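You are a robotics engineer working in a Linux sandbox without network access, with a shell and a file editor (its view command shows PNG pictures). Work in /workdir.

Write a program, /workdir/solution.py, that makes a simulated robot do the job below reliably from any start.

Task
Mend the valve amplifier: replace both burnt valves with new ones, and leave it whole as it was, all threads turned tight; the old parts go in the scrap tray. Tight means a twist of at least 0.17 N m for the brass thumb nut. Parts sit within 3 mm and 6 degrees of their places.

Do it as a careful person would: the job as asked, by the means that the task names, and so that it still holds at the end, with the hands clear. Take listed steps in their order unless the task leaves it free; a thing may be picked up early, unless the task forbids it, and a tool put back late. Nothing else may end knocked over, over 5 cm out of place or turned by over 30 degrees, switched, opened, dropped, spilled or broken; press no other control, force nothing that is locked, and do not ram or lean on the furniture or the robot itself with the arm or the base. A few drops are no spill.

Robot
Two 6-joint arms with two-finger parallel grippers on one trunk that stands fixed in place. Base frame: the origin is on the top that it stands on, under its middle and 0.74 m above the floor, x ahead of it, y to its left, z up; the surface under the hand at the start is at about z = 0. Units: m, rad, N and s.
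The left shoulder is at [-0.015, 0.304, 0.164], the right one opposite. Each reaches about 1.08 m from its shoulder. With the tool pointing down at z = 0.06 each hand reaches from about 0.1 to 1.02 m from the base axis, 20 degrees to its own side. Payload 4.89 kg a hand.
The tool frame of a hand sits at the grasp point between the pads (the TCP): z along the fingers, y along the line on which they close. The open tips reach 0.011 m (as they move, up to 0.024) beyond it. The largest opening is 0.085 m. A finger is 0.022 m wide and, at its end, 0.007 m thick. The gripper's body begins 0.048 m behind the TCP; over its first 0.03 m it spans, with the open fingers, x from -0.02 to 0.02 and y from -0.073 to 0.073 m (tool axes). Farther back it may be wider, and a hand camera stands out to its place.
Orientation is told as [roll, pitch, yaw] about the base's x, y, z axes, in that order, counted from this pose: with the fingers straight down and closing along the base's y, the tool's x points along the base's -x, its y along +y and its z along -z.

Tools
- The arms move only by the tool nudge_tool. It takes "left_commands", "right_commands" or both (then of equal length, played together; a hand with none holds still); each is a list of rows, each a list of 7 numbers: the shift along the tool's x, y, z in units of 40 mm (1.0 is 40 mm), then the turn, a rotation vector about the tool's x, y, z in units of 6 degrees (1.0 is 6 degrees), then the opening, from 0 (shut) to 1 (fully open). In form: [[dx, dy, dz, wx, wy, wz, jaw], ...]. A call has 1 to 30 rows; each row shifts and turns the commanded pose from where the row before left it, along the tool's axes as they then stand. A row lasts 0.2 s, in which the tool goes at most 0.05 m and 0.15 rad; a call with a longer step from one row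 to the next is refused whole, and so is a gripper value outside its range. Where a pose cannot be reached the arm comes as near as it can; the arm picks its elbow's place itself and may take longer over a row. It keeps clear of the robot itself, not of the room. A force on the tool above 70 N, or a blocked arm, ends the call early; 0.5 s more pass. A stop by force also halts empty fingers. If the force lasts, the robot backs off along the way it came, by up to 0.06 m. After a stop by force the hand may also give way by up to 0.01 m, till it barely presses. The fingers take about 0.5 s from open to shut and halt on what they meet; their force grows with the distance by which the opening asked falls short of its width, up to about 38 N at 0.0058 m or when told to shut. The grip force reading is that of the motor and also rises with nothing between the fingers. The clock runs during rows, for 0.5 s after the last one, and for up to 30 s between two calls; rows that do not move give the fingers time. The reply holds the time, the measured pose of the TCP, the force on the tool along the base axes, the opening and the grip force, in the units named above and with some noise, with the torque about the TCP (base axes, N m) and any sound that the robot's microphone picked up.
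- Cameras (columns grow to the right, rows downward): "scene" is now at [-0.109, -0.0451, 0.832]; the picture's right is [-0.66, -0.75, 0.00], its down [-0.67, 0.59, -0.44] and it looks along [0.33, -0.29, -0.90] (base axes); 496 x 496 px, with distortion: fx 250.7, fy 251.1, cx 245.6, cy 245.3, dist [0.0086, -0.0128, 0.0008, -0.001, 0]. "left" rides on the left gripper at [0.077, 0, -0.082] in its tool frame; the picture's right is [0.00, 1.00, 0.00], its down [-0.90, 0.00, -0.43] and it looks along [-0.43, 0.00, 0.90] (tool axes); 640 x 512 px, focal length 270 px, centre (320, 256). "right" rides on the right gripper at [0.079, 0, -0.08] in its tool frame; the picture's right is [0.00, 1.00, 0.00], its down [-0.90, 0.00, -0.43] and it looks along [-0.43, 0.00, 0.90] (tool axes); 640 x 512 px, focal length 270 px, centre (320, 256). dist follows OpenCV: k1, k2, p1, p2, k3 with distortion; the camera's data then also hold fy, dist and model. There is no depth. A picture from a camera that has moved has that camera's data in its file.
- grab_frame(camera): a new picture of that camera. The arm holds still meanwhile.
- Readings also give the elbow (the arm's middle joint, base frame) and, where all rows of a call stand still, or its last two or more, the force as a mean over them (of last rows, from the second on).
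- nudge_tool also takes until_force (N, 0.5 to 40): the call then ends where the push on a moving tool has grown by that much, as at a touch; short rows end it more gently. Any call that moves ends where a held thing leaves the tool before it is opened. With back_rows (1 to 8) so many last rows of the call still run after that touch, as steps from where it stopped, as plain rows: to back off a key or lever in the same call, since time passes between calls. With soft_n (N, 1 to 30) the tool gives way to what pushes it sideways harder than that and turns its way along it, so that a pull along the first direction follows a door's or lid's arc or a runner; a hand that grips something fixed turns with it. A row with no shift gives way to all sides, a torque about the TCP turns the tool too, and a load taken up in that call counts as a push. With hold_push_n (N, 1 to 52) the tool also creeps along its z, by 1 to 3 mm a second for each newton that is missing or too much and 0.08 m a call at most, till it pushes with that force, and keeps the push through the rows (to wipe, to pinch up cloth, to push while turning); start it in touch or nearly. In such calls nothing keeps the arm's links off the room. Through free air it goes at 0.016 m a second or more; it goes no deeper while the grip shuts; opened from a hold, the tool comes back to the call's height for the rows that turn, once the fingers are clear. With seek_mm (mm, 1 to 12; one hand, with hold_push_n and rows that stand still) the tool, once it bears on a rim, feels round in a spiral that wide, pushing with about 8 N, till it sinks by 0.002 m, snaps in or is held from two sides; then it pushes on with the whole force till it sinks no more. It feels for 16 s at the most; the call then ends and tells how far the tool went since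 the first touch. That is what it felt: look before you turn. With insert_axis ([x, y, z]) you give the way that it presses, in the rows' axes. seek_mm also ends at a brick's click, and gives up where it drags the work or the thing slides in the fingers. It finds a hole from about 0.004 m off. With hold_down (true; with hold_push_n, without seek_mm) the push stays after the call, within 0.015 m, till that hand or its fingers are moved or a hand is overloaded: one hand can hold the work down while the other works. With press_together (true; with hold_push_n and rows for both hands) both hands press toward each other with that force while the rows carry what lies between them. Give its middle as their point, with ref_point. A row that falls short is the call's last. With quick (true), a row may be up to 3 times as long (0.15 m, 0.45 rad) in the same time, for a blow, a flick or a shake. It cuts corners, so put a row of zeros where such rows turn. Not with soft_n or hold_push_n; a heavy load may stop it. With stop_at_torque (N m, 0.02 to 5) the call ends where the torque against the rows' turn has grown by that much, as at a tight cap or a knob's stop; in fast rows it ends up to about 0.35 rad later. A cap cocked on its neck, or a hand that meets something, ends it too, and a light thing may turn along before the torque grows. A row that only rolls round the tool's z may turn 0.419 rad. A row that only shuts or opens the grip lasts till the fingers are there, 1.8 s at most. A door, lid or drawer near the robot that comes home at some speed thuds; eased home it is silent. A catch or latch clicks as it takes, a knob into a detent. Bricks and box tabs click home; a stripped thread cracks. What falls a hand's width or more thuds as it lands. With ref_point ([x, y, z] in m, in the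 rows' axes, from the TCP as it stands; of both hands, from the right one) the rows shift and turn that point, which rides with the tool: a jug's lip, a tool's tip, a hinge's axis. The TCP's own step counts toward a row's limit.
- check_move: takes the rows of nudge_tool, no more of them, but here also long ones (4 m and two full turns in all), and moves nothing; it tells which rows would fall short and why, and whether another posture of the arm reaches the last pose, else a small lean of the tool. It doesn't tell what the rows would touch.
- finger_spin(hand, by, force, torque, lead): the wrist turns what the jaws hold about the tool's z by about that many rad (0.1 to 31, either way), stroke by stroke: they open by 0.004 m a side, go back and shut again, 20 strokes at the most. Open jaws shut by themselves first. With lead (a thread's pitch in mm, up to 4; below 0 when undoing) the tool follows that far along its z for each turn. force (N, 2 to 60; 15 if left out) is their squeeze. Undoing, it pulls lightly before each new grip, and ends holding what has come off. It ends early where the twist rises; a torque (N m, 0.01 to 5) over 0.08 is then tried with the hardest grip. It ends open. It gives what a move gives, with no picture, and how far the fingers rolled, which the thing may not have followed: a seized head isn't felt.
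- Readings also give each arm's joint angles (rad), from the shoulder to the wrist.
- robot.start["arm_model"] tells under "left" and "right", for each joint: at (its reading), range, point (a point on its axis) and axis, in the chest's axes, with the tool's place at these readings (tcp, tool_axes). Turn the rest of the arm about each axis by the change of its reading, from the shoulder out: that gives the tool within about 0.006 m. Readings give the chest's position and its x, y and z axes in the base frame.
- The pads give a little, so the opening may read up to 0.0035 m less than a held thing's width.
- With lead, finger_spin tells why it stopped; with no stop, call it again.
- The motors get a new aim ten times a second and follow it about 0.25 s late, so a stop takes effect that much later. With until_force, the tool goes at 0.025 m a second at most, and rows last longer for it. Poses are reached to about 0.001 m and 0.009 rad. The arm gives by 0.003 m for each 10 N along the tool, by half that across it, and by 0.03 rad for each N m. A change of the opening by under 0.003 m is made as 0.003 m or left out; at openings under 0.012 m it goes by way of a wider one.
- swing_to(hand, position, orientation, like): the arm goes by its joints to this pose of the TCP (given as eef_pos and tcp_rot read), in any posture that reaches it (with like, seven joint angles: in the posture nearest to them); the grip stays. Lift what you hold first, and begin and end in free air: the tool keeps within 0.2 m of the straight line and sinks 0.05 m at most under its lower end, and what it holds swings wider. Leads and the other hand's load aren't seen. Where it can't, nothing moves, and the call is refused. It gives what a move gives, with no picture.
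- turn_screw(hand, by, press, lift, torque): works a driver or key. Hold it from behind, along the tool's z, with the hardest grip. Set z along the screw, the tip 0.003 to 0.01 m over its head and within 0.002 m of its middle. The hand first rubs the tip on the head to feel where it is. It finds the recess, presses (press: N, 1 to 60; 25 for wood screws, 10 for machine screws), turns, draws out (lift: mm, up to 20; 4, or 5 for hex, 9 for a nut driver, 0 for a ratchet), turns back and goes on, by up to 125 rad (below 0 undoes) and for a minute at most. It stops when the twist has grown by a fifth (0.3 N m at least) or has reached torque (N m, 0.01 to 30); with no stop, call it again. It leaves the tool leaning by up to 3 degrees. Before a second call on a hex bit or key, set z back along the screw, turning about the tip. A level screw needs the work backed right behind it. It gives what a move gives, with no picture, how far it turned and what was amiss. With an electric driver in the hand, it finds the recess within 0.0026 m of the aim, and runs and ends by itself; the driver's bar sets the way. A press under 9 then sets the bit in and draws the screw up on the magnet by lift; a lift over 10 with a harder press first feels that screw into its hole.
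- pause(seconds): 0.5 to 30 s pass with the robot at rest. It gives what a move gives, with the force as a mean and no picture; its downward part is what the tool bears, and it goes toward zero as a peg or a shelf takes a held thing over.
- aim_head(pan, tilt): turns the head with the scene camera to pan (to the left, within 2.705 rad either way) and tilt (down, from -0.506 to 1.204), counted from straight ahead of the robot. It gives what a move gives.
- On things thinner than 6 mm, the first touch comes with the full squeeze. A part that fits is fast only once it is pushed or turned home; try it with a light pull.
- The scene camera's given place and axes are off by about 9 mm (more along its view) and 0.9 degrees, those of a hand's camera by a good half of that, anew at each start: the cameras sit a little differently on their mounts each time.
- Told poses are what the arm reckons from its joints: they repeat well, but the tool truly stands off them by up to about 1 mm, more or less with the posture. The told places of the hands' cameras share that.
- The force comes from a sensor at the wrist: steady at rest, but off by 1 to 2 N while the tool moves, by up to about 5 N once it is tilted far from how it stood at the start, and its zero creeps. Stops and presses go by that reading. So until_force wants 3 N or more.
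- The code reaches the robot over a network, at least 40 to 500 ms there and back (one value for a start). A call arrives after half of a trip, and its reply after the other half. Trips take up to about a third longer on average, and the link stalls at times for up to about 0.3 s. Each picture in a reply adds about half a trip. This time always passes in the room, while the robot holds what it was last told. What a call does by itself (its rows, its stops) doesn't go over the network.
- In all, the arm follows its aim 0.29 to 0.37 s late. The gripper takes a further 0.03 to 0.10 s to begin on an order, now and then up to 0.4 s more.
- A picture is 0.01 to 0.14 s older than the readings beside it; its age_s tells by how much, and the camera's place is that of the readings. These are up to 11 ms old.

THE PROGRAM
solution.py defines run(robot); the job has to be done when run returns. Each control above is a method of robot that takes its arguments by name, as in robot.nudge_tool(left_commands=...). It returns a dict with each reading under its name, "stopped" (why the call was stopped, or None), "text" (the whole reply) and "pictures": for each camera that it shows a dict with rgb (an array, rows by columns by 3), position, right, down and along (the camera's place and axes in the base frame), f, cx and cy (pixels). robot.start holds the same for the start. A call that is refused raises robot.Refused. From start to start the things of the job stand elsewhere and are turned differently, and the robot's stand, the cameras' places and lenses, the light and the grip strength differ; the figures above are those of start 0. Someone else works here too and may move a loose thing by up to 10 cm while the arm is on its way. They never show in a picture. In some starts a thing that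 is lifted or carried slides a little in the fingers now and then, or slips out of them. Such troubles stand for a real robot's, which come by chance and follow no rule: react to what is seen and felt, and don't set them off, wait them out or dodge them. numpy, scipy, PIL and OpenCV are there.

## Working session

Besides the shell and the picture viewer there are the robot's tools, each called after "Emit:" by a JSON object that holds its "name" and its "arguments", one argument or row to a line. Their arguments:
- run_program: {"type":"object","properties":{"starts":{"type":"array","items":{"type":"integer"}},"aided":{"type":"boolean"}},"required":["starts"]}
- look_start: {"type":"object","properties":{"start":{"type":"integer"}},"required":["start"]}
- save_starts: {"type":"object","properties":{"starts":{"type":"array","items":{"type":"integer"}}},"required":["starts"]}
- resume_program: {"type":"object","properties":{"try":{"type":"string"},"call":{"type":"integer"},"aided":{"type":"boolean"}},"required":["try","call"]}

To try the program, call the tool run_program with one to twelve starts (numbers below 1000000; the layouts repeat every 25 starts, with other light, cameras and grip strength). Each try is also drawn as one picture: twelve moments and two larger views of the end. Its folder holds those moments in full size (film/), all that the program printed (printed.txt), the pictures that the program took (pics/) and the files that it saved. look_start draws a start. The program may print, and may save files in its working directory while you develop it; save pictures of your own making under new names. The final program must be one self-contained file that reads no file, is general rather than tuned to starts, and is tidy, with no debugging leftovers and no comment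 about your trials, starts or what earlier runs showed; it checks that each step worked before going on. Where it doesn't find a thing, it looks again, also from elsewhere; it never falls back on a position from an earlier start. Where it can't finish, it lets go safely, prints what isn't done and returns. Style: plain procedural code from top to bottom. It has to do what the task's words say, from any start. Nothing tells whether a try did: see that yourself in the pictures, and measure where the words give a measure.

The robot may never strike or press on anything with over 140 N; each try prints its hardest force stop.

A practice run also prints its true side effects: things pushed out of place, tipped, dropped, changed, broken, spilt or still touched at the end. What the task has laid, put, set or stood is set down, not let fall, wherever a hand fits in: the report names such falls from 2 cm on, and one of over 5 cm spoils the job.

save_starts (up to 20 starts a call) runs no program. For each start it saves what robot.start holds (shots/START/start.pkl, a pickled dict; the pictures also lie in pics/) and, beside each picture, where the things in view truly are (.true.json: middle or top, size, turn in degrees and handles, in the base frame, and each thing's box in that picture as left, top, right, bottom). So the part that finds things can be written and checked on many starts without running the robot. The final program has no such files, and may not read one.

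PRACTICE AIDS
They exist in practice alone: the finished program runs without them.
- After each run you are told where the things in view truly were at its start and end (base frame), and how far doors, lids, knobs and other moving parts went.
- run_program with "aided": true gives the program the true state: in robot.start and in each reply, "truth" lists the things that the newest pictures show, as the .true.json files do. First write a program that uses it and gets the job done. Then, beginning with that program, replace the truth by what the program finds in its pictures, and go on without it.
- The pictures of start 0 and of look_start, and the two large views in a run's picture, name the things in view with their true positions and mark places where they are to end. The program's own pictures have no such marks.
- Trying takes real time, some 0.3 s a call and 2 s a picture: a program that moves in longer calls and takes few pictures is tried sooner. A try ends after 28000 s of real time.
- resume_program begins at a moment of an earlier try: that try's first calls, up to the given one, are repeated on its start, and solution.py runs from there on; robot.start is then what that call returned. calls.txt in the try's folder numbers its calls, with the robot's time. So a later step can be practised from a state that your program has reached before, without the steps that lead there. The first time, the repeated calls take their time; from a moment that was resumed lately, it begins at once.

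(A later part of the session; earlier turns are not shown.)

```bash
cd /workdir && cat src/d_see.py
```

```text
# ---------------------------------------------------------------- seeing

def view_of(picture, on_hand):
    """A picture with its camera's frame, how far away the right arm is in it, and a mask of the rest."""
    axes = Rotation.from_matrix(np.column_stack([picture["right"], picture["down"], picture["along"]]))
    rgb = np.float32(picture["rgb"])
    view = {"told": frame(picture["position"], axes.as_matrix()), "on_hand": on_hand, "tool": measured(), "rgb": rgb,
            "open": np.ones(rgb.shape[:2], np.float32), "dist": picture.get("dist"),
            "focus": np.array([picture["f"], picture.get("fy", picture["f"])]),
            "middle": np.array([picture["cx"], picture["cy"]]) - 0.5}
    tools, links, radii, _ = arm_balls(np.delete(reading("joint angles"), 2))
    hand = hand_balls(float(reading("finger_gap")))[10:]
    centres = np.vstack([links[0, :40], apply(tools[0], hand[:, :3])]) - camera_of(view)[:3, 3]
    radii = np.r_[radii[:40] - 0.005, hand[:, 3] + 0.002]
    depth = rays_of(view) @ centres.T
    inside = radii ** 2 + depth ** 2 - np.sum(centres ** 2, 1)
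    depth = np.where((depth > 0) & (inside > 0), depth - np.sqrt(np.abs(inside)), 9).min(2)
    view["depth"] = cv2.resize(np.float32(depth), rgb.shape[1::-1], interpolation=cv2.INTER_NEAREST)
    return masked(view, depth < 9)


def camera_of(view, fix=None):
    return view["told"] @ (STATE["fix"] if fix is None else fix) if view["on_hand"] else view["told"]


def rays_of(view):
    """Directions of sight on a coarse grid over the picture."""
    rows, columns = view["open"].shape
    rays = np.dstack(np.meshgrid(np.arange(1.5, columns, 4), np.arange(1.5, rows, 4)))
    rays = np.dstack([(rays - view["middle"]) / view["focus"], np.ones(rays.shape[:2])])
    return rays / np.linalg.norm(rays, axis=2, keepdims=True) @ camera_of(view)[:3, :3].T


def masked(view, hidden):
    shown = cv2.resize(np.float32(~hidden), view["open"].shape[::-1], interpolation=cv2.INTER_NEAREST)
    return {**view, "open": view["open"] * shown}


def without(view, things, level=0.0):
    """The view with these things masked out, where they stand above this height."""
    eye, rays = camera_of(view)[:3, 3], rays_of(view)
    far = eye + rays * ((eye[2] - level - 0.004 * (level > 0.002)) / np.maximum(-rays[..., 2:], 0.1))
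    for place, boxes in things:
        view = masked(view, behind(eye, far, place, [bounds + [[-0.003], [0.003]] for bounds in boxes]))
    return view


def project(view, points, fix=None):
    local = apply(inverse(camera_of(view, fix)), points)
    ray = local[..., :2] / np.maximum(local[..., 2:], 1e-3)
    if view["dist"] is not None:
        square = np.minimum(np.sum(ray ** 2, -1, keepdims=True), 3)
        ray = ray * (1 + view["dist"][0] * square + view["dist"][1] * square ** 2)
    return ray * view["focus"] + view["middle"]


def sample(image, pixels):
    """The image at these pixels; 0 outside."""
    flat_list = np.float32(pixels).reshape(-1, 2)
    padded = np.pad(flat_list, ((0, -len(flat_list) % 1024), (0, 0))).reshape(-1, 1024, 2)
    values = cv2.remap(image, padded, None, cv2.INTER_LINEAR)
    return values.reshape(-1, *image.shape[2:])[:len(flat_list)].reshape(pixels.shape[:-1] + image.shape[2:])


def behind(eye, points, place, boxes):
    """Which of the points a thing's boxes hide from an eye."""
    start, ends = apply(inverse(place), eye), apply(inverse(place), points)
    way = ends - start + 1e-9
    hidden = np.zeros(points.shape[:-1], bool)
    for low, high in boxes:
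        a, b = (low + 0.0005 - start) / way, (high - 0.0005 - start) / way
        hidden |= np.maximum(np.minimum(a, b).max(-1), 0) < np.minimum(np.maximum(a, b).min(-1), 1)
    return hidden


def in_sight(view, points, things):
    eye = camera_of(view)[:3, 3]
    seen = sample(view["depth"], project(view, points)) > np.linalg.norm(points - eye, axis=-1) + 0.02
    for place, boxes in things:
        seen &= ~behind(eye, points, place, boxes)
    return seen


def patch(x, y, z, colour):
    """Rows (x, y, z, r, g, b) of a colour pattern."""
    return [(a, b, z, *colour) for a in np.atleast_1d(x) for b in np.atleast_1d(y)]


def shades(rgb, colours):
    """Lab values for matching with these colours, without glare; where they are equally red, without shadow too."""
    if np.ptp(colours[:, 0]) == 0:
        rgb = np.minimum(rgb * colours[0, 0] / np.maximum(rgb[..., :1], 30), 255)
    return cv2.cvtColor(np.float32(np.minimum(rgb, colours.max(0)) / 255), cv2.COLOR_RGB2Lab)


def likeness(view, pattern, spots):
    """How well the picture matches a pattern laid at each (x, y, yaw), from -1 to 1."""
    pattern = np.array(pattern)
    ground = spots[:, :1] + 1j * spots[:, 1:2] + np.exp(1j * spots[:, 2:]) * (pattern[:, 0] + 1j * pattern[:, 1])
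    pixels = project(view, np.dstack([ground.real, ground.imag, 0 * ground.real + pattern[:, 2]]))
    weight = np.float32(sample(view["open"], pixels) > 0.99)[..., None]
    count = weight.sum(1, keepdims=True) + 1e-6
    labs = [shades(rgb, pattern[:, 3:]) for rgb in (sample(view["rgb"], pixels), pattern[None, :, 3:])]
    seen, wanted = [weight * (lab - (weight * lab).sum(1, keepdims=True) / count) for lab in labs]
    shared, mine, theirs = [np.sum(a * b, (1, 2)) for a, b in ((seen, wanted), (seen, seen), (wanted, wanted))]
    strength = np.sqrt(np.maximum(mine, 0.5 * theirs) * theirs) + 1e-6
    return shared / strength * np.minimum(count.ravel() / len(pattern) + 0.2, 1)


def search(view, pattern, area, step, yaws, wanted=1):
    """The best matches of a pattern within area (x0, x1, y0, y1), as (likeness, frame)."""
    spots = np.array(np.meshgrid(np.arange(*area[:2], step), np.arange(*area[2:], step), yaws)).reshape(3, -1).T
    spots = spots[sample(view["open"], project(view, spots * [1, 1, 0] + UP * pattern[0][2])) > 0]
    if not len(spots):
        return []
    scores = np.concatenate([likeness(view, pattern, part) for part in np.array_split(spots, len(spots) // 8000 + 1)])
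    steps = np.array([step, step, np.ptp(yaws) / len(yaws)])
    around = np.array(np.meshgrid(*[np.linspace(-1, 1, 5)] * 3)).reshape(3, -1).T * steps
    matches = []
    for _ in range(wanted + 2):
        spot = spots[scores.argmax()]
        scores[np.linalg.norm(spots[:, :2] - spot[:2], axis=1) < 0.025] = -1
        for scale in (0.8, 0.4, 0.2):
            near = likeness(view, pattern, spot + around * scale)
            spot = spot + around[near.argmax()] * scale
        if all(np.linalg.norm(place[:2, 3] - spot[:2]) > 0.025 for _, place in matches):
            matches.append((near.max(), flat(spot[0], spot[1], 0, spot[2])))
    return sorted(matches, key=lambda match: -match[0])[:wanted]


def edge(start, end, count, contrast):
    """Rows (point, direction, colour step from its right side to its left) along a straight edge."""
    points = np.linspace(start, end, count + 2)[1:-1]
    return np.hstack([points, np.tile([*np.subtract(end, start), *contrast], (count, 1))])


def rectangle(x0, x1, y0, y1, z, contrast, spacing=0.005):
    ends = np.array([[x0, y0, z], [x1, y0, z], [x1, y1, z], [x0, y1, z], [x0, y0, z]])
    return np.vstack([edge(a, b, int(np.linalg.norm(b - a) / spacing), contrast) for a, b in zip(ends, ends[1:])])


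def circle(x, y, z, radius, contrast, count=24):
    angle = np.arange(count) * 2 * np.pi / count
    spokes = np.c_[np.cos(angle), np.sin(angle), 0 * angle]
    return np.hstack([[x, y, z] + radius * spokes, np.cross(UP, spokes), np.tile(contrast, (count, 1))])


def ring(x, y, z, radius, colour, count):
    return [(*row[:3], *colour) for row in circle(x, y, z, radius, colour, count)]


def edges_at(place, edges):
    return np.hstack([apply(place, edges[:, :3]), edges[:, 3:6] @ place[:3, :3].T, edges[:, 6:]])


def normals(view, place, edges, fix=None):
    """The pixels of edges, and the directions across them."""
    pixels = project(view, apply(place, edges[:, :3]), fix)
    along = project(view, apply(place, edges[:, :3] + 1e-4 * edges[:, 3:6]), fix) - pixels
    return pixels, along[:, ::-1] * [1, -1] / (np.linalg.norm(along, axis=1, keepdims=True) + 1e-12)


def contrast_of(steps, edges):
    """How much of these colour steps, given per edge, is of the sort that the edge has."""
    size = np.linalg.norm(edges[:, 6:9], axis=1, keepdims=True)
    return np.where(size > 0, np.einsum("ijk,ik->ij", steps, edges[:, 6:9]) / (size + 1e-9), np.linalg.norm(steps, axis=2))


def find_edges(view, place, edges, reach, fix):
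    """For each model edge: the pixel where the picture has it, its normal and its strength."""
    pixels, normal = normals(view, place, edges, fix)
    offsets = np.arange(-reach - 1.5, reach + 1.6, 0.5)
    line = pixels[:, None] + normal[:, None] * offsets[:, None]
    colours = sum(sample(view["rgb"], line + side * normal[:, None, ::-1] * [-1, 1]) for side in (-1.2, 0, 1.2)) / 3
    slope = contrast_of(colours[:, 4:] - colours[:, :-4], edges)
    offsets = offsets[2:-2]
    peak = (np.sqrt(np.maximum(slope, 0)) * np.exp(-0.5 * (offsets / reach) ** 2))[:, 1:-1].argmax(1) + 1
    rows = np.arange(len(edges))
    for _ in range(2):
        peak = np.clip(peak + np.argmax([slope[rows, peak + side] for side in (-1, 0, 1)], 0) - 1, 1, len(offsets) - 2)
    a, b, c = (slope[rows, peak + side] for side in (-1, 0, 1))
    offset = offsets[peak] + 0.25 * np.clip((a - c) / np.minimum(a - 2 * b + c, -1e-6), -1, 1)
    return pixels + normal * offset[:, None], normal, np.where((b >= a) & (b >= c), b, 0)


def visible_edges(view, model, place, fix=None):
    edges = model["edges"](apply(inverse(place), camera_of(view, fix)[:3, 3]))
    return edges[in_sight(view, apply(place, edges[:, :3]), [(place, model["boxes"]), *model["others"]])]


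def moved(place, model, by):
    return place @ model["pivot"] @ frame(by[:3], by[3:6]) @ inverse(model["pivot"])


def scan(views, model, place, spans):
    """Try all shifts and turns up to spans; returns how well the best one fits the pictures, and that one."""
    changes = np.array(list(product(*[np.linspace(-span, span, 15 if span else 1) for span in spans])))
    places = np.array([moved(place, model, by) for by in changes])
    scores, count = 0, 0
    for view in views:
        edges = visible_edges(view, model, place)
        if len(edges) >= 10:
            pixels = project(view, edges[:, :3] @ places[:, :3, :3].transpose(0, 2, 1) + places[:, None, :3, 3])
            across = 2.2 * normals(view, place, edges)[1]
            steps = sample(view["rgb"], pixels + across) - sample(view["rgb"], pixels - across)
            scores, count = scores + np.tanh(contrast_of(steps.swapaxes(0, 1), edges) / 50).sum(0), count + len(edges)
    if count < 10 * len(views):
        return 0.0, np.zeros(6)
    best = np.argmax(scores / count - 0.03 * np.sum((changes / np.maximum(spans, 1e-9)) ** 2, axis=1))
    return scores[best] / count, changes[best]


def fit(views, model, place, freedom, first=np.zeros(6), reaches=(4, 3, 3, 2, 2), calibrate=False):
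    """Move a thing's frame, from a first change on, till its edges lie on those in the pictures.

    freedom is how far it may be off along and about the axes of the model's pivot. With calibrate,
    the hand camera's mounting is fitted too. Returns the frame and the share of the visible edges
    that were found where they belong.
    """
    scale = np.r_[freedom, np.array([0.005, 0.005, 0.005, 0.01, 0.01, 0.01]) * calibrate]
    free = np.flatnonzero(scale)
    change = np.r_[first, np.zeros(6)]

    def frames(values):
        return moved(place, model, values), STATE["fix"] @ frame(values[6:9], values[9:])

    def misses(values):
        now, fix = frames(values)
        return np.concatenate([np.sum((project(view, apply(now, points), fix) - pixels) * normal, 1)
                               for view, points, pixels, normal, _ in found])

    for reach in reaches:
        now, fix = frames(change)
        seen = [(view, visible_edges(view, model, now, fix)) for view in views]
        found = [(view, edges[:, :3], *find_edges(view, now, edges, reach, fix)) for view, edges in seen if len(edges)]
        if not found:
            return place, 0.0
        trust = np.clip((np.concatenate([item[4] for item in found]) - 5) / 20, 0, 1)
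        for _ in range(3):
            miss = misses(change)
            slopes = np.array([misses(change + 1e-3 * scale * np.eye(12)[i]) - miss for i in free]).T * 1e3
            weighted = slopes.T * trust / (1 + (miss / max(0.25 * reach, 0.8)) ** 2)
            change[free] -= scale[free] * np.linalg.solve(weighted @ slopes + np.eye(len(free)),
                                                          weighted @ miss + change[free] / scale[free])
    miss = misses(change)
    now, STATE["fix"] = frames(change)
    STATE["dev"] = (found, miss, trust)
    return now, np.sum((np.abs(miss) < 1.3) & (trust > 0.1)) / max(len(trust), 20)


GRID = np.dstack(np.meshgrid(np.arange(-0.1, 0.6, 0.004), np.arange(-1.2, 0.5, 0.004), 0.0))


def bare_wood(view):
    """For each cell of the bench: how near a view shows it, whether as plain wood, whether with a lead or the like."""
    rgb = cv2.GaussianBlur(view["rgb"], (0, 0), 1.0) + 1
    red, green, blue = rgb.transpose(2, 0, 1)
    warm = (red > 1.15 * green) & (green > 1.4 * blue) & (red > 110)
    usual = np.median(rgb[warm], axis=0) if warm.any() else np.array(WOOD)
    tint = green / red - usual[1] / usual[0]
    glare = (red > 0.95 * usual[0]) & (tint > 0)
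    wood = glare | (red > 0.42 * usual[0]) & (np.abs(tint) < 0.1) & (blue / red < usual[2] / usual[0] + 0.17)
    steep = cv2.morphologyEx(np.log(green), cv2.MORPH_GRADIENT, np.ones((3, 3))) > 0.22
    slim = cv2.morphologyEx((green + blue) / red, cv2.MORPH_TOPHAT, np.ones((13, 13))) > 0.2
    pixels = project(view, GRID)
    shown = sample(view["open"], pixels) > 0.99
    nearness = shown / np.linalg.norm(GRID - camera_of(view)[:3, 3], axis=2)
    return nearness, shown * sample(np.float32(wood & ~steep), pixels), shown * sample(np.float32(slim), pixels)


def map_bench(views):
    """Note how far each cell of the bench is from odds and ends, and from anything not seen to be free."""
    nearness, wood, slim = np.stack([bare_wood(without(view, THINGS.values())) for view in views], axis=1)
    slim = np.take_along_axis(slim, nearness.argmax(0)[None], 0)[0] > 0.5
    wood = np.sum(wood * nearness ** 3, 0) > 0.35 * np.sum(nearness ** 3, 0)
    wood = (cv2.medianBlur(np.uint8(wood), 3) > 0) & ~slim | STATE["vacated"]
    known = np.zeros_like(wood)
    for place, boxes in THINGS.values():
        known |= box_distance(GRID + 0.003 * UP, place, boxes) < 0.03
    STATE["clutter"], STATE["unsure"] = distances(wood | known), distances(wood)


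def distances(free):
    return cv2.distanceTransform(np.uint8(free), cv2.DIST_L2, 5) * 0.004


def note_vacated(place, boxes):
    """The bench is free where a thing has been taken away."""
    STATE["vacated"] |= box_distance(GRID + 0.01 * UP, place, boxes) < 0.012
    for name in ("clutter", "unsure"):
        STATE[name] = distances((STATE[name] > 0) | STATE["vacated"])


def bench_distance(name, points):
    return sample(STATE[name], (points[..., :2] - GRID[0, 0, :2]) / 0.004)
```

```bash
cd /workdir && cat src/e_things.py
```

```text
# ---------------------------------------------------------------- the things of the job
#
# A kind of thing has boxes that contain it, a colour pattern to find it by (with the step and the
# least likeness of that search), its edges for an eye, and the width and height at which the jaws
# take it. "freedom" is how far it may be from where it is expected, along and about its own axes;
# "play" is the same for it in the fingers, in the tool's axes. Its frame lies under its middle, with
# x along its length; a valve's frame lies at the tips of its pins, with z along the valve.

WOOD, RED, BLACK, GREY = (182, 135, 70), (105, 65, 55), (62, 57, 50), (140, 130, 115)
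BRASS, YELLOW, BLUE, GREEN = (215, 160, 45), (150, 120, 50), (85, 100, 135), (75, 125, 65)
BROWN, WHITE, SOOT, ORANGE = (85, 48, 20), (170, 155, 135), (42, 36, 32), (182, 108, 58)
RUST, MOSS = (115, 60, 35), (52, 78, 48)
DARKER, LIGHTER, GOLDEN, EITHER = (-0.8, -1, -0.4), (1, 1, 1), (1, 0.7, 0), (0, 0, 0)
GREYER, WHITER = (-1, -0.7, 0.8), (-0.2, 0.2, 1)
STUDS, SOCKETS = (-0.078, 0.078), (-0.044, 0.0, 0.044)
DECK, TRAY_FLOOR = 0.055, 0.004
LEVELS = (0, TRAY_FLOOR, 0.022, DECK, 0.095, 0.105, 0.142, 0.159)       # the tops that a part can lie on
FLATS = np.radians(15)      # a valve's glass has twelve flats, turned by this against the square of its pins
UPRIGHT = {"rest": np.eye(4), "freedom": (0.005, 0.005, 0, 0, 0, 0.05), "play": (0.003, 0.0005, 0.003, 0, 0.015, 0),
           "period": np.pi, "least": 0.45, "share": 0.5}

AMPLIFIER_EDGES = np.vstack(
    [rectangle(x - 0.0145, x + 0.0145, 0.065, 0.1124, 0.1065, LIGHTER, 0.004) for x in (-0.065, 0.065)]
    + [rectangle(-0.0855, 0.0855, -0.046, -0.0302, 0.055, (0.5, 1, -0.2), 0.007),
       rectangle(-0.1196, 0.1196, -0.0496, 0.1196, 0.054, DARKER, 0.012),
       circle(0, 0.091, 0.0945, 0.0117, (-0.6, 0.2, 1), 12)])
CLOSED_EDGES = np.vstack([AMPLIFIER_EDGES, rectangle(-0.095, 0.095, -0.027, 0.027, 0.159, DARKER, 0.01)]
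                         + [circle(x, 0, 0.172, 0.0121, GOLDEN, 20) for x in STUDS])
AMPLIFIER = {
    **UPRIGHT,
    "boxes": [box(-0.119, 0.119, -0.049, 0.119, 0, 0.053), box(0.07, 0.1, -0.065, -0.049, 0.01, 0.042),
              box(-0.1, -0.03, 0.066, 0.112, 0.05, 0.105), box(0.03, 0.1, 0.066, 0.112, 0.05, 0.105),
              box(-0.011, 0.011, 0.08, 0.102, 0.05, 0.094), box(-0.059, 0.059, -0.015, 0.015, 0.05, 0.069)]
    + [box(x - 0.005, x + 0.005, -0.005, 0.005, 0.05, 0.171) for x in STUDS],
    "patterns": [patch((-0.111, 0.111), (-0.035, 0.0, 0.04, 0.08, 0.11), 0.055, RED)
    + patch((-0.08, -0.04, 0.0, 0.04, 0.08), 0.052, 0.055, RED)
    + patch((-0.07, -0.035, 0.0, 0.035, 0.07), -0.038, 0.055, YELLOW)
    + patch((-0.065, 0.065), (0.074, 0.089, 0.104), 0.106, GREY)
    + patch((-0.09, -0.04, 0.04, 0.09), (0.078, 0.1), 0.104, BLACK)
    + patch((-0.004, 0.004), (0.087, 0.095), 0.095, BLUE)
    + patch((-0.132, 0.132), (-0.03, 0.03, 0.09), 0.054, WOOD)
    + patch((-0.09, -0.02, 0.05), (-0.062, 0.14), 0.054, WOOD)],
    "edges": lambda eye: AMPLIFIER_EDGES, "step": 0.012, "period": 2 * np.pi, "least": 0.3, "width": 0.07}
CLOSED_PATTERN = (AMPLIFIER["patterns"][0] + patch((-0.055, -0.02, 0.02, 0.055), (-0.016, 0.016), 0.159, BLACK)
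                  + patch((-0.084, -0.072, 0.072, 0.084), (-0.005, 0.005), 0.172, BRASS))

CAGE = {
    **UPRIGHT,
    "boxes": [box(-0.095, 0.095, -0.027, 0.027, 0, 0.104), box(-0.025, 0.025, -0.006, 0.006, 0.104, 0.124)],
    "patterns": [patch((-0.088, -0.06, -0.03, 0.03, 0.06, 0.088), (-0.02, 0.02), 0.104, BLACK)
    + patch((-0.085, -0.03, 0.03, 0.085), (-0.036, 0.036), 0.104, WOOD)
    + patch((-0.104, 0.104), (-0.015, 0.015), 0.104, WOOD)],
    "edges": lambda eye: rectangle(-0.095, 0.095, -0.027, 0.027, 0.104, (-1, -0.4, -0.2), 0.004),
    "step": 0.008, "width": 0.012, "grip": 0.131}

TIPPED_CAGE = {             # the cage lying on its side, with its handle toward y
    **UPRIGHT,
    "boxes": [box(-0.095, 0.095, -0.052, 0.052, 0, 0.054), box(-0.025, 0.025, 0.052, 0.072, 0.021, 0.033)],
    "patterns": [patch((-0.088, -0.045, 0, 0.045, 0.088), (-0.045, 0, 0.045), 0.054, BLACK) + patch((-0.015, 0.015), 0.062, 0.033, BLACK)
    + patch((-0.11, 0.11), (-0.035, 0, 0.035), 0.04, WOOD) + patch((-0.08, -0.045, 0.045, 0.08), (-0.068, 0.066), 0.04, WOOD)],
    "edges": lambda eye: np.vstack([rectangle(-0.095, 0.095, -0.052, 0.052, 0.054, EITHER, 0.008),
                                    rectangle(-0.025, 0.025, 0.048, 0.072, 0.033, EITHER, 0.003)]),
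    "step": 0.014, "period": 2 * np.pi, "share": 0.62, "width": 0.05}
CAGE_WHEN_TIPPED = frame((0, -0.052, 0.027), (-np.pi / 2, 0, 0))

BAR = {
    **UPRIGHT,
    "boxes": [box(-0.088, 0.088, -0.01, 0.01, 0, 0.012)],
    "patterns": [patch((-0.085, -0.068, -0.035, 0.0, 0.035, 0.068, 0.085), (-0.006, 0.006), 0.012, ORANGE)
    + patch((-0.08, -0.04, 0.0, 0.04, 0.08), (-0.018, 0.018), 0.006, WOOD)
    + patch((-0.096, 0.096), (-0.005, 0.005), 0.006, WOOD)],
    "edges": lambda eye: np.vstack([rectangle(-0.088, 0.088, -0.01, 0.01, 0.012, EITHER, 0.004)]
                                   + [circle(x, 0, 0.012, 0.004, (-1, -0.4, 0), 16) for x in STUDS]),
    "step": 0.006, "width": 0.02, "grip": 0.026}


def nut_pattern(top, hole, around):
    return ring(0, 0, 0.013, 0.009, top, 12) + ring(0, 0, 0.013, 0.001, hole, 4) + ring(0, 0, 0.008, 0.019, around, 12)


NUT = {
    **UPRIGHT,
    "boxes": [box(-0.012, 0.012, -0.012, 0.012, 0, 0.013)],
    "patterns": [nut_pattern(BRASS, BROWN, WOOD), nut_pattern((55, 35, 5), (20, 6, 0), (110, 75, 35))],
    "edges": lambda eye: np.vstack([circle(0, 0, 0.013, 0.0121, EITHER, 28), circle(0, 0, 0.013, 0.003, DARKER, 16)]),
    "freedom": (0.005, 0.005, 0, 0, 0, 0), "play": (0.003, 0.0003, 0.002, 0, 0, 0),
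    "step": 0.003, "period": 0, "share": 0.65, "width": 0.025, "grip": 0.027}

TRAY = {
    **UPRIGHT,
    "boxes": [box(-0.055, 0.055, -0.075, 0.075, 0, 0.004)]
    + [box(x - 0.002, x + 0.002, -0.075, 0.075, 0, 0.032) for x in (-0.053, 0.053)]
    + [box(-0.055, 0.055, y - 0.002, y + 0.002, 0, 0.032) for y in (-0.073, 0.073)],
    "patterns": [patch((-0.048, 0.048), np.linspace(-0.068, 0.068, 5), 0.03, GREEN)
    + patch((-0.025, 0.025), (-0.068, -0.03, 0.03, 0.068), 0.03, GREEN)
    + patch((-0.064, 0.064), (-0.06, -0.02, 0.02, 0.06), 0.026, WOOD)
    + patch((-0.035, 0.0, 0.035), (-0.084, 0.084), 0.026, WOOD)],
    "edges": lambda eye: rectangle(-0.0548, 0.0548, -0.0748, 0.0748, 0.032, (-1, 0.3, 0), 0.007),
    "step": 0.01, "least": 0.55, "share": 0.55}

HOLDER = {
    **UPRIGHT,
    "boxes": [box(-0.03, 0.03, -0.07, 0.07, 0, 0.022)],
    "patterns": [[row for y in (-0.035, 0.035) for row in patch((-0.005, 0.005), (y - 0.005, y + 0.005), 0.022, BROWN)
                + patch((-0.017, 0.017), (y - 0.012, y, y + 0.012), 0.022, WOOD) + patch(0, (y - 0.017, y + 0.017), 0.022, WOOD)]],
    "edges": lambda eye: np.vstack([rectangle(-0.03, 0.03, -0.07, 0.07, 0.022, EITHER, 0.01)]
                                   + [circle(0, y, 0.022, 0.011, DARKER, 24) for y in (-0.035, 0.035)]),
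    "step": 0.006, "least": 0.6, "share": 0.8}

LEAFLET_PATTERN = (patch(0, np.linspace(-0.195, 0.195, 9), 0.008, BROWN) + patch(0, np.linspace(-0.195, 0.195, 5), 0.085, BROWN)
                   + patch(-0.008, np.linspace(-0.195, 0.195, 9), 0, WOOD) + patch(0.012, np.linspace(-0.195, 0.195, 5), 0.115, WHITE))


def valve_edges(eye, burnt=False):
    """The outline of a valve's base, anode and dome. Seen from the top, the glass mirrors and hides what is in it."""
    out = np.hypot(*eye[:2])
    slant = np.arctan2(out, eye[2] - 0.0685)
    base, anode, top = (EITHER, DARKER, WHITER) if burnt else (GREYER, GREYER, GREYER)
    rim = circle(0, 0, 0.0145, 0.0161, base, 48)
    near = rim[:, 0] > 0.016 ** 2 / out
    edges = [rim[near] if eye[2] > 0.014 else rim[~near] * [1, 1, 1, -1, -1, -1, 1, 1, 1]]
    radius = 0.0141 if burnt or slant < 0.85 else 0.0125
    dome = circle(0, 0, 0.0015, radius, top if burnt else EITHER, 40) if radius > 0.014 else circle(0, 0, 0.001, radius, top, 32)
    dome = edges_at(frame((0, 0, 0.0685), (0, slant, 0)), dome)
    edges.append(dome[dome[:, 2] > 0.068])
    if out > 0.04 and (burnt or slant < 0.85):
        bands = np.vstack([circle(0, 0, 0.031, 0.016, anode if burnt else EITHER, 40),
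                           circle(0, 0, 0.062, 0.0142, LIGHTER if burnt else EITHER, 48)])
        edges.append(bands[bands[:, 0] > 0.008])
    for radius, low, high, count, contrast in [(0.0159, 0.014, 0.031, 9, base), (0.0102, 0.039, 0.06, 9, anode),
                                               (radius, 0.062, 0.069, 4, top)]:
        if out > 0.04 and (slant > 0.85 or radius > 0.015):
            x, y = radius ** 2 / out, radius * np.sqrt(1 - (radius / out) ** 2)
            edges += [edge((x, y, low), (x, y, high), count, contrast), edge((x, -y, high), (x, -y, low), count, contrast)]
    return edges_at(flat(0, 0, 0, np.arctan2(eye[1], eye[0])), np.vstack(edges))


VALVE = {
    "boxes": [box(-0.007, 0.007, -0.007, 0.007, 0, 0.014), box(-0.0145, 0.0145, -0.0145, 0.0145, 0.014, 0.081)],
    "patterns": [patch((-0.024, -0.019, -0.014), (-0.012, -0.004, 0.004, 0.012), 0.017, SOOT)
    + patch((-0.002, 0.006, 0.014), (-0.005, 0.005), 0.016, BLACK) + patch((0.026, 0.032), (-0.007, 0.007), 0.016, SOOT)
    + patch((-0.024, -0.015), (-0.021, 0.021), 0.016, WOOD) + patch((-0.004, 0.005, 0.014, 0.032), (-0.016, 0.016), 0.016, WOOD)
    + patch((-0.038, 0.046), (-0.01, 0.01), 0.016, WOOD)],
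    "rest": frame((-0.041, 0, 0.0174), (0, np.radians(92.6), 0)),
    "freedom": (0, 0.005, 0.005, 0.1, 0, 0), "play": (0.002, 0.0005, 0.003, 0.02, 0.03, 0.02),
    "edges": valve_edges, "step": 0.007, "period": 2 * np.pi, "least": 0.5, "share": 0.5, "width": 0.0285, "grip": 0.07}

BURNT_PATTERN = (patch((-0.023, -0.015), (-0.009, 0, 0.009), 0.017, RUST) + patch((0.027, 0.033), (-0.006, 0, 0.006), 0.016, WHITE)
                 + patch((-0.002, 0.006, 0.014), (-0.006, 0.006), 0.016, SOOT))
BURNT_VALVE = {
    **VALVE, "edges": lambda eye: valve_edges(eye, True),
    "patterns": [BURNT_PATTERN + patch((-0.019, 0.005, 0.03), (-0.021, 0.021), 0.016, around) for around in (WOOD, GREEN, RED)]}

END_FOR_END = inverse(VALVE["rest"]) @ flat(0.01, 0, 0, np.pi) @ VALVE["rest"]

PINS = np.array(list(product((-0.006, 0.006), (-0.006, 0.006), [0.0016])))
PIN_EDGES = np.vstack([circle(0, 0, 0.014, 0.0153, DARKER, 48)] + [circle(*pin, 0.0017, LIGHTER, 12) for pin in PINS])

SEATS = {"cage": flat(0, 0, DECK), "bar": flat(0, 0, 0.142),
         **{f"nut {i}": flat(x, 0, 0.159) for i, x in enumerate(STUDS)},
         **{f"valve {i}": flat(x, 0, 0.058) for i, x in enumerate(SOCKETS)}}
NUTS, SPARES = ("nut 0", "nut 1"), ("spare 0", "spare 1")
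THREAD_TURNS = 6.3          # turns of a nut, 1 mm each, from where its thread takes to its seat
MEETING = flat(0.33, -0.03, 0.36, -1.0) @ frame(turn=(0, np.pi / 2, 0))     # the left hand, holding a valve upright
STANDS = ((0.3, -0.3), (0.38, -0.32), (0.25, -0.24), (0.38, -0.24))         # the right hand, while the left arm swings
IN_LEFT_HAND = frame((0.019, 0, 0.011), (0, -np.pi / 2, 0))
KINDS = {"amplifier": AMPLIFIER, "cage": CAGE, "bar": BAR, "nut": NUT, "tray": TRAY, "holder": HOLDER,
         "valve": BURNT_VALVE, "spare": VALVE, "tipped": TIPPED_CAGE}


def kind_of(name):
    return KINDS[name.split()[0]]


def is_valve(name):
    return name.startswith(("valve", "spare"))


def is_alike(name, other):
    return name.split()[0] == other.split()[0] or is_valve(name) and is_valve(other)


def put(name, place):
    """Note where a thing is; what is mounted on the amplifier goes with it."""
    THINGS[name] = (place, kind_of(name)["boxes"])
    if name == "amplifier":
        for part, seat in MOUNTED.items():
            put(part, place @ seat)


def put_leaflet(front):
    """The leaflets stand in a row behind the work, each a board leaning back on a block."""
    THINGS["leaflet block"] = (flat(front, 0), [box(0, 0.5, -2, 2, 0, 0.105), box(-0.006, 0.5, -2, 2, 0.08, 0.118)])
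    THINGS["leaflet"] = (frame((front, 0, 0.1), (0, 0.6, 0)), [box(-0.014, 0.3, -2, 2, 0, 0.34)])


def place_of(name):
    return THINGS[name][0]


def model_of(name):
    """What a thing's fit needs: its edges, the boxes that hide them, its own and other things', and a pivot."""
    kind, parts = kind_of(name), MOUNTED if name == "amplifier" else {}
    boxes = kind["boxes"] + [bounds + seat[:3, 3] for part, seat in parts.items() for bounds in kind_of(part)["boxes"]]
    others = [thing for other, thing in THINGS.items() if other != name and other not in parts]
    if STATE["held"] and STATE["held"]["name"] != name:
        others.append((measured() @ STATE["held"]["grip"], kind_of(STATE["held"]["name"])["boxes"]))
    return {"edges": kind["edges"], "boxes": [] if is_valve(name) else boxes, "others": others,
            "pivot": frame((0, 0, 0.045 if is_valve(name) else 0))}


def hold(name, grip):
    """Note that a thing is in the right hand, at this frame in the tool's frame."""
    THINGS.pop(name, None)
    MOUNTED.pop(name, None)
    balls = balls_of(kind_of(name)["boxes"])
    STATE["held"] = {"name": name, "grip": grip, "balls": np.c_[apply(grip, balls[:, :3]), balls[:, 3]]}


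def holding():
    """The name of what the right hand holds, or None."""
    return STATE["held"] and STATE["held"]["name"]


def is_seated(name):
    return name in MOUNTED and np.array_equal(MOUNTED[name], SEATS.get(name))


def is_crosswise():
    """Whether the held valve lies across the fingers, rather than along them."""
    return abs(STATE["held"]["grip"][2, 2]) < 0.95


def middle_of(name):
    return apply(place_of(name), (0, 0, 0.04 if is_valve(name) else 0.01))


def is_in_tray(valve):
    """Whether a valve at this frame has its middle in the tray."""
    return bool(np.all(np.abs(apply(inverse(place_of("tray")) @ valve, 0.04 * UP)[:2]) < (0.05, 0.07)))
```

```bash
cd /workdir && cat src/f_find.py
```

```text
# ---------------------------------------------------------------- finding the things

def look():
    play([STATE["tool"]] * 2)
    return view_of(STATE["robot"].grab_frame(camera="right")["pictures"]["right"], True)


def shows(tool, point, others):
    """Whether the camera would see a point from this tool frame."""
    joints, camera = joints_for(tool), tool @ CAMERA_MOUNT
    x, y, depth = apply(inverse(camera), point)
    if joints is None or abs(x) > 0.8 * depth or not -0.7 * depth < y < 0.15 * depth:
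        return False
    _, centres, radii, link = arm_balls(joints)
    sight = np.linspace(camera[:3, 3], point, 20)
    blocked = np.linalg.norm(sight[:, None] - centres[0, link < 5], axis=2) < radii[link < 5] + 0.01
    return not blocked.any() and not any(behind(sight[0], sight[-1:], *thing)[0] for thing in others)


def views_of(point, height, others=()):
    """Look at a point from one side after another, from about this height above it."""
    bearing = np.arctan2(*(point[:2] - FOOT)[::-1])
    for yaw in bearing + np.array([0, -1.4, 1.4, -2.6, 2.6]):
        for out, up, lean in ((0, 0, 0), (0.06, 0, 0), (0, 0.06, 0), (0.11, 0.06, 0), (-0.06, 0.06, 0), (0, 0, -0.4), (0, 0, 0.4)):
            x, y, z = point + [out * np.cos(bearing), out * np.sin(bearing), 0]
            tool = backed(from_above(x, y, z, yaw, lean), height + up) @ frame((-0.02, 0, 0))
            if shows(tool, point, others) and travel(tool):
                yield look()
                break


def matches(name, view, around, spread, wanted=3, leeway=0.0):
    """Where a picture shows something like this thing near a frame and at its height, as (likeness, frame)."""
    kind = kind_of(name)
    ground = around @ inverse(kind["rest"])
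    x, y, z = ground[:3, 3]
    yaws = yaw_of(ground) + np.arange(-kind["period"] / 2, kind["period"] / 2 + 1e-3, 0.17)
    view, area = without(view, model_of(name)["others"], z), (x - spread, x + spread, y - spread, y + spread)
    colours = {WOOD: MOSS} if abs(z - TRAY_FLOOR) < 0.0015 else {}
    patterns = [[(a, b, c + z, *colours.get(tuple(rgb), rgb)) for a, b, c, *rgb in pattern] for pattern in kind["patterns"]]
    found = [match for pattern in patterns for match in search(view, pattern, area, kind["step"], yaws, wanted)]
    return [(score, shifted(place, UP * z) @ kind["rest"])
            for score, place in sorted(found, key=lambda match: -match[0]) if score > kind["least"] - leeway]


def measure(name, view, *places, freedom=None):
    """Fit a thing's edges near the best of these frames, favouring the first. Where they are found, its place is noted."""
    kind, model = kind_of(name), model_of(name)
    freedom = np.array(freedom or kind["freedom"])
    scans = [(*scan([view], model, place, 1.8 * freedom), place) for place in places]
    fits = [(score, *fit([view], model, place, freedom, change))
            for score, change, place in sorted(scans, key=lambda item: -item[0])[:3]]
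    _, place, share = max(fits, key=lambda item: item[0] + item[2] + 0.12 * (apart(item[1], places[0])[1] < 1))
    if share > kind["share"]:
        put(name, place)
    return share > kind["share"]


def locate(name, view, spread=0.02):
    """Find a thing in a picture, at or near its last place."""
    places = [place for _, place in matches(name, view, place_of(name), spread)]
    if is_valve(name):
        places += [place @ END_FOR_END for place in places]
    return measure(name, view, place_of(name), *places)


def is_unmoved(name, view):
    """Whether a valve's edges are still where they were. From close by, its glass offers many a wrong fit too."""
    place, share = fit([view], model_of(name), place_of(name), kind_of(name)["freedom"])
    if share > 0.45:
        put(name, place)
    return share > 0.45


def views_around_thing(name):
    """Pictures of the place of a thing and of more and more around it, each with how far around."""
    point = middle_of(name)
    for height, spread in ((0.2, 0.13), (0.3, 0.16), (0.4, 0.3)):
        yield from ((view, spread) for view in views_of(point, height))


def find(name):
    """Look for a thing that may have been moved."""
    if not any(locate(name, view, spread) for view, spread in views_around_thing(name)):
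        raise Trouble(f"the {name} is not to be found")


def gap_between(name, place, things):
    """How far a thing at this frame would be from the bench or the nearest of these things; below 0 where it is in one."""
    balls = balls_of(kind_of(name)["boxes"])
    centres = apply(place, balls[:, :3])
    return np.min(np.array([centres[:, 2], *(box_distance(centres, *thing) for thing in things)]) - balls[:, 3])


def places_over_seat(name):
    """How a thing may rest that has fallen over its seat: caught on the studs, or on its pins, upright or leaning."""
    seats = [place_of("amplifier") @ seat for part, seat in SEATS.items() if is_alike(part, name)]
    seats = [seat for seat in seats if np.linalg.norm(seat[:2, 3] - middle_of(name)[:2]) < 0.04]
    if not is_valve(name):
        return [shifted(seat, UP * z) for seat in seats for z in (0, 0.006, 0.012, 0.02, 0.029)]
    return [seat @ flat(0, 0, z + 0.006 * np.sin(tilt), yaw) @ frame(turn=(0, tilt, 0))
            for seat, z, tilt in product(seats, (0, 0.0125), np.arange(0, 1.6, 0.2))
            for yaw in np.linspace(0, 2 * np.pi, int(24 * np.sin(tilt)) + 2)[1:]]


def places_lying_about(name, views, spread):
    """Where these pictures show something like a thing, lying on the bench or on another thing."""
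    kind = kind_of(name)
    places = [place for level, view in product(LEVELS, views)
              for _, place in matches(name, view, flat(*middle_of(name)[:2], level) @ kind["rest"], spread, 2, 0.15)
              if -0.012 < gap_between(name, place, model_of(name)["others"]) < 0.008]
    return places + [place @ END_FOR_END for place in places if is_valve(name)]


def best_place(name, views, places):
    """The frame near one of these in which a thing fits all the pictures best, level if that will do, and the share."""
    kind, model, guesses = kind_of(name), model_of(name), []
    for place in places:
        sliding = {**model, "pivot": inverse(place) @ flat(*place[:3, 3])}
        score, change = scan(views, sliding, place, (0.014, 0.014, 0, 0, 0, 0))
        guesses.append((score, moved(place, sliding, change)))
    alike = [thing for other, thing in THINGS.items() if other != name and is_alike(other, name)]
    guesses = (place for _, place in sorted(guesses, key=lambda guess: -guess[0]) if gap_between(name, place, alike) > -0.008)
    freedom = (0.003, 0.003, 0.003, 0.1, 0.1, kind["freedom"][5])
    fits = [fit(views, model, place, freedom, reaches=(6, 4, 4, 3, 3, 2, 2)) for place in islice(guesses, 30)]
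    fits = [(place, share) for place, share in fits if gap_between(name, place, alike) > -0.008]
    place, share = max(fits, key=lambda item: item[1], default=(np.eye(4), 0))
    ground = place @ inverse(kind["rest"])
    even = min((flat(*ground[:2, 3], level, yaw_of(ground)) @ kind["rest"] for level in LEVELS),
               key=lambda even: abs(even[2, 3] - place[2, 3]) + 2.5 * abs(gap_between(name, even, model["others"])))
    even, even_share = fit(views, model, even, kind["freedom"])
    return (even, max(share, even_share)) if even_share > share - 0.2 else (place, share)


def note_scrapped(views):
    """Note where the valves lie that are in the tray already, so that they are not taken for another one."""
    for name in STATE["scrapped"]:
        put(name, place_of("tray"))
        put(name, best_place(name, views, filter(is_in_tray, places_lying_about(name, views, 0.065)))[0])


def find_fallen_in(views, name, spread):
    """Whether these pictures show a fallen thing; its place is then noted. On the amplifier, it counts as mounted."""
    note_scrapped(views)
    place, share = best_place(name, views, places_over_seat(name) + places_lying_about(name, views, spread))
    found = share > kind_of(name)["share"] + 0.19
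    if not (found and is_in_tray(place)):
        for other in STATE["scrapped"]:
            del THINGS[other]
    if found:
        put(name, place)
        if middle_of(name)[2] > 0.05 and box_distance(middle_of(name), *THINGS["amplifier"]) < 0.07:
            MOUNTED[name] = inverse(place_of("amplifier")) @ place
    return found


def find_fallen(name):
    """Look for a thing that has slipped out, from three sides at a time. The cage may have tumbled over."""
    MOUNTED.pop(name, None)
    guises = {"cage": ("tipped cage", "cage"), "tipped cage": ("cage", "tipped cage")}.get(name, [name])
    views = []
    for view, spread in views_around_thing(name):
        locate("amplifier", view)
        locate("tray", view, 0.11)
        views.append(view)
        if len(views) == 3:
            for guise in guises:
                THINGS[guise], name = THINGS.pop(name), guise
                if find_fallen_in(views, name, spread + 0.2 * (name == "tipped cage")):
                    return
            views = []
    raise Trouble(f"the {name} has fallen and is not to be found")


def approach(name, go):
    """Go toward a thing by calling go, and look at it; where it is not there any more, find it and go again.

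    Returns what go returned, and the picture.
    """
    seen_elsewhere = False
    for _ in range(6):
        before = place_of(name)
        result = go()
        view = look()
        in_place = is_valve(name) and is_unmoved(name, view) or locate(name, view) or seen_elsewhere
        if not in_place:
            find(name)
        distance, angle = apart(before, place_of(name))
        same = distance < 0.007 and (angle < 0.1 or kind_of(name) is NUT)
        if in_place and same:
            return result, view
        seen_elsewhere = same
    raise Trouble(f"the {name} does not stay where it is seen")


def measure_held(view):
    """See how the thing in the hand really sits."""
    name, grip = holding(), STATE["held"]["grip"]
    play = kind_of(name)["play"]
    model, place = {**model_of(name), "pivot": inverse(grip) @ frame((0, 0, 0.012))}, view["tool"] @ grip
    _, change = scan([view], model, place, (0.007, 0, 0.009, 0, 3.3 * play[4], 0))
    place, share = fit([view], model, place, play, change)
    if share > 0.5:
        hold(name, inverse(view["tool"]) @ place)


def measure_pins(place, view):
    """The frame of a valve whose pins face the camera, with x and y along their square; None if they are not seen."""
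    busy = cv2.GaussianBlur(cv2.morphologyEx(view["rgb"][..., 1], cv2.MORPH_GRADIENT, np.ones((5, 5))), (0, 0), 2)
    shifts = np.linspace(-0.005, 0.005, 15)
    places = [place @ flat(x, y, 0, roll) for x, y, roll in product(shifts, shifts, np.radians(np.arange(-45, 45, 4)))]
    scores = sample(busy, project(view, np.array([apply(place, PINS) for place in places]))).prod(1)
    model = {"edges": lambda eye: PIN_EDGES, "boxes": [], "others": [], "pivot": np.eye(4)}
    place, share = fit([view], model, places[scores.argmax()], (0.001, 0.001, 0.003, 0.05, 0.05, 0.05), reaches=(5, 4, 3, 3, 2, 2))
    return place if share > 0.6 else None


def views_around():
    """Pictures from the start, then from higher up and from the head, without swinging the shoulder."""
    robot = STATE["robot"]
    yield STATE["first view"]
    heading = reading("joint angles")[0]
    for out, yaw in ((0.3, 0), (0.3, -1.3), (0.3, 1.3), (0.42, 0), (0.2, 0)):
        x, y, _ = apply(flat(*FOOT, 0, heading), (out, 0.134, 0))
        if travel(from_above(x, y, 0.46, yaw)):
            yield look()
    for pan in (-0.4, -1.0):
        STATE["reply"] = robot.aim_head(pan=pan, tilt=1.05)
        yield view_of(robot.grab_frame(camera="scene")["pictures"]["scene"], False)


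def without_amplifier(view):
    return without(view, [THINGS[name] for name in ("amplifier", *MOUNTED)])


def calibrate(place):
    """Measure the closed amplifier from all sides, and with it how the camera sits on the hand."""
    MOUNTED.update(SEATS)
    put("amplifier", place)
    model = {**model_of("amplifier"), "edges": lambda eye: CLOSED_EDGES, "others": []}
    facing = yaw_of(place) + np.pi / 2
    high = [(0.05, 0.44, yaw, 0) for yaw in (0, 1.4, -1.4)]
    low = [(0.025, z, facing + turn, ahead) for turn, z, ahead in
           ((0, 0.25, 0.05), (1.57, 0.28, 0.05), (-1.57, 0.28, 0.05), (2.6, 0.25, 0), (-2.6, 0.25, 0))]
    views, STATE["fix"] = [], np.eye(4)
    for stations, least in ((high, 0.45), (low, 0.65)):
        for back, z, yaw, ahead in stations:
            x, y, _ = apply(place, (0, back, 0))
            tool = from_above(x + ahead * np.cos(yaw), y + ahead * np.sin(yaw), z, yaw)
            if any(travel(swung(tool, by)) for by in (0, 0.15, 0.3)):
                views.append(look())
        place, share = fit(views, model, place, (0.02, 0.02, 0, 0, 0, 0.1),
                           reaches=(14, 12, 10, 8, 6, 4, 3, 2, 2), calibrate=True)
        put("amplifier", place)
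        if share < least:
            return False
    STATE["bench views"] = [without_amplifier(view) for view in views[:3]]
    return True


def find_amplifier():
    for _ in range(3):
        best = (0, None)
        for view in views_around():
            found = search(view, CLOSED_PATTERN, (0.1, 0.44, -0.9, 0.1), 0.012, np.radians(np.arange(-180, 180, 10)))
            best = max([best, *found], key=lambda match: match[0])
            if best[0] > 0.72:
                break
        if best[1] is not None and calibrate(best[1]):
            return
        STATE["first view"] = look()
    raise Trouble("the amplifier is not to be found")


def survey(side):
    """Look over the bench beside the amplifier (left 1, right -1), and note what lies and stands there."""
    y = place_of("amplifier")[1, 3]
    views = list(islice(views_of(np.array([0.28, y + side * 0.24, 0]), 0.42), 2))
    STATE["bench views"] += [without_amplifier(view) for view in views]
    views = STATE["bench views"][:3] + views
    fronts = [match for view in views for match in search(view, LEAFLET_PATTERN, (0.4, 0.6, y - 0.2, y + 0.2), 0.006, [0.0])]
    score, front = max(fronts, key=lambda match: match[0], default=(0, None))
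    if score > 0.7:
        put_leaflet(front[0, 3] - 0.002)
    for name in ("tray", "holder"):
        around = flat(0.28, y + side * 0.24)
        found = [(*match, view) for view in views if name not in THINGS for match in matches(name, view, around, 0.22, 1)]
        any(measure(name, view, place) for _, place, view in sorted(found, key=lambda match: -match[0]))
    map_bench(STATE["bench views"])
    return views


def find_spares(views):
    """Look closely at whatever may be a new valve in these pictures, till both are known."""
    around = flat(0.28, place_of("amplifier")[1, 3] - 0.17) @ VALVE["rest"]
    found = [match for view in views for match in matches("spare", view, around, 0.24, 4)]
    tried = [place_of(name) for name in SPARES if name in THINGS]
    for _, place in sorted(found, key=lambda match: -match[0]):
        missing = [name for name in SPARES if name not in THINGS]
        middle = apply(place, (0, 0, 0.045))
        if not missing or any(np.linalg.norm(apply(other, (0, 0, 0.045)) - middle) < 0.025 for other in tried):
            continue
        tried.append(place)
        put(missing[0], place)
        if not any(locate(missing[0], view, 0.03) for view in islice(views_of(middle, 0.13, model_of(missing[0])["others"]), 2)):
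            del THINGS[missing[0]]
    map_bench(STATE["bench views"])
```

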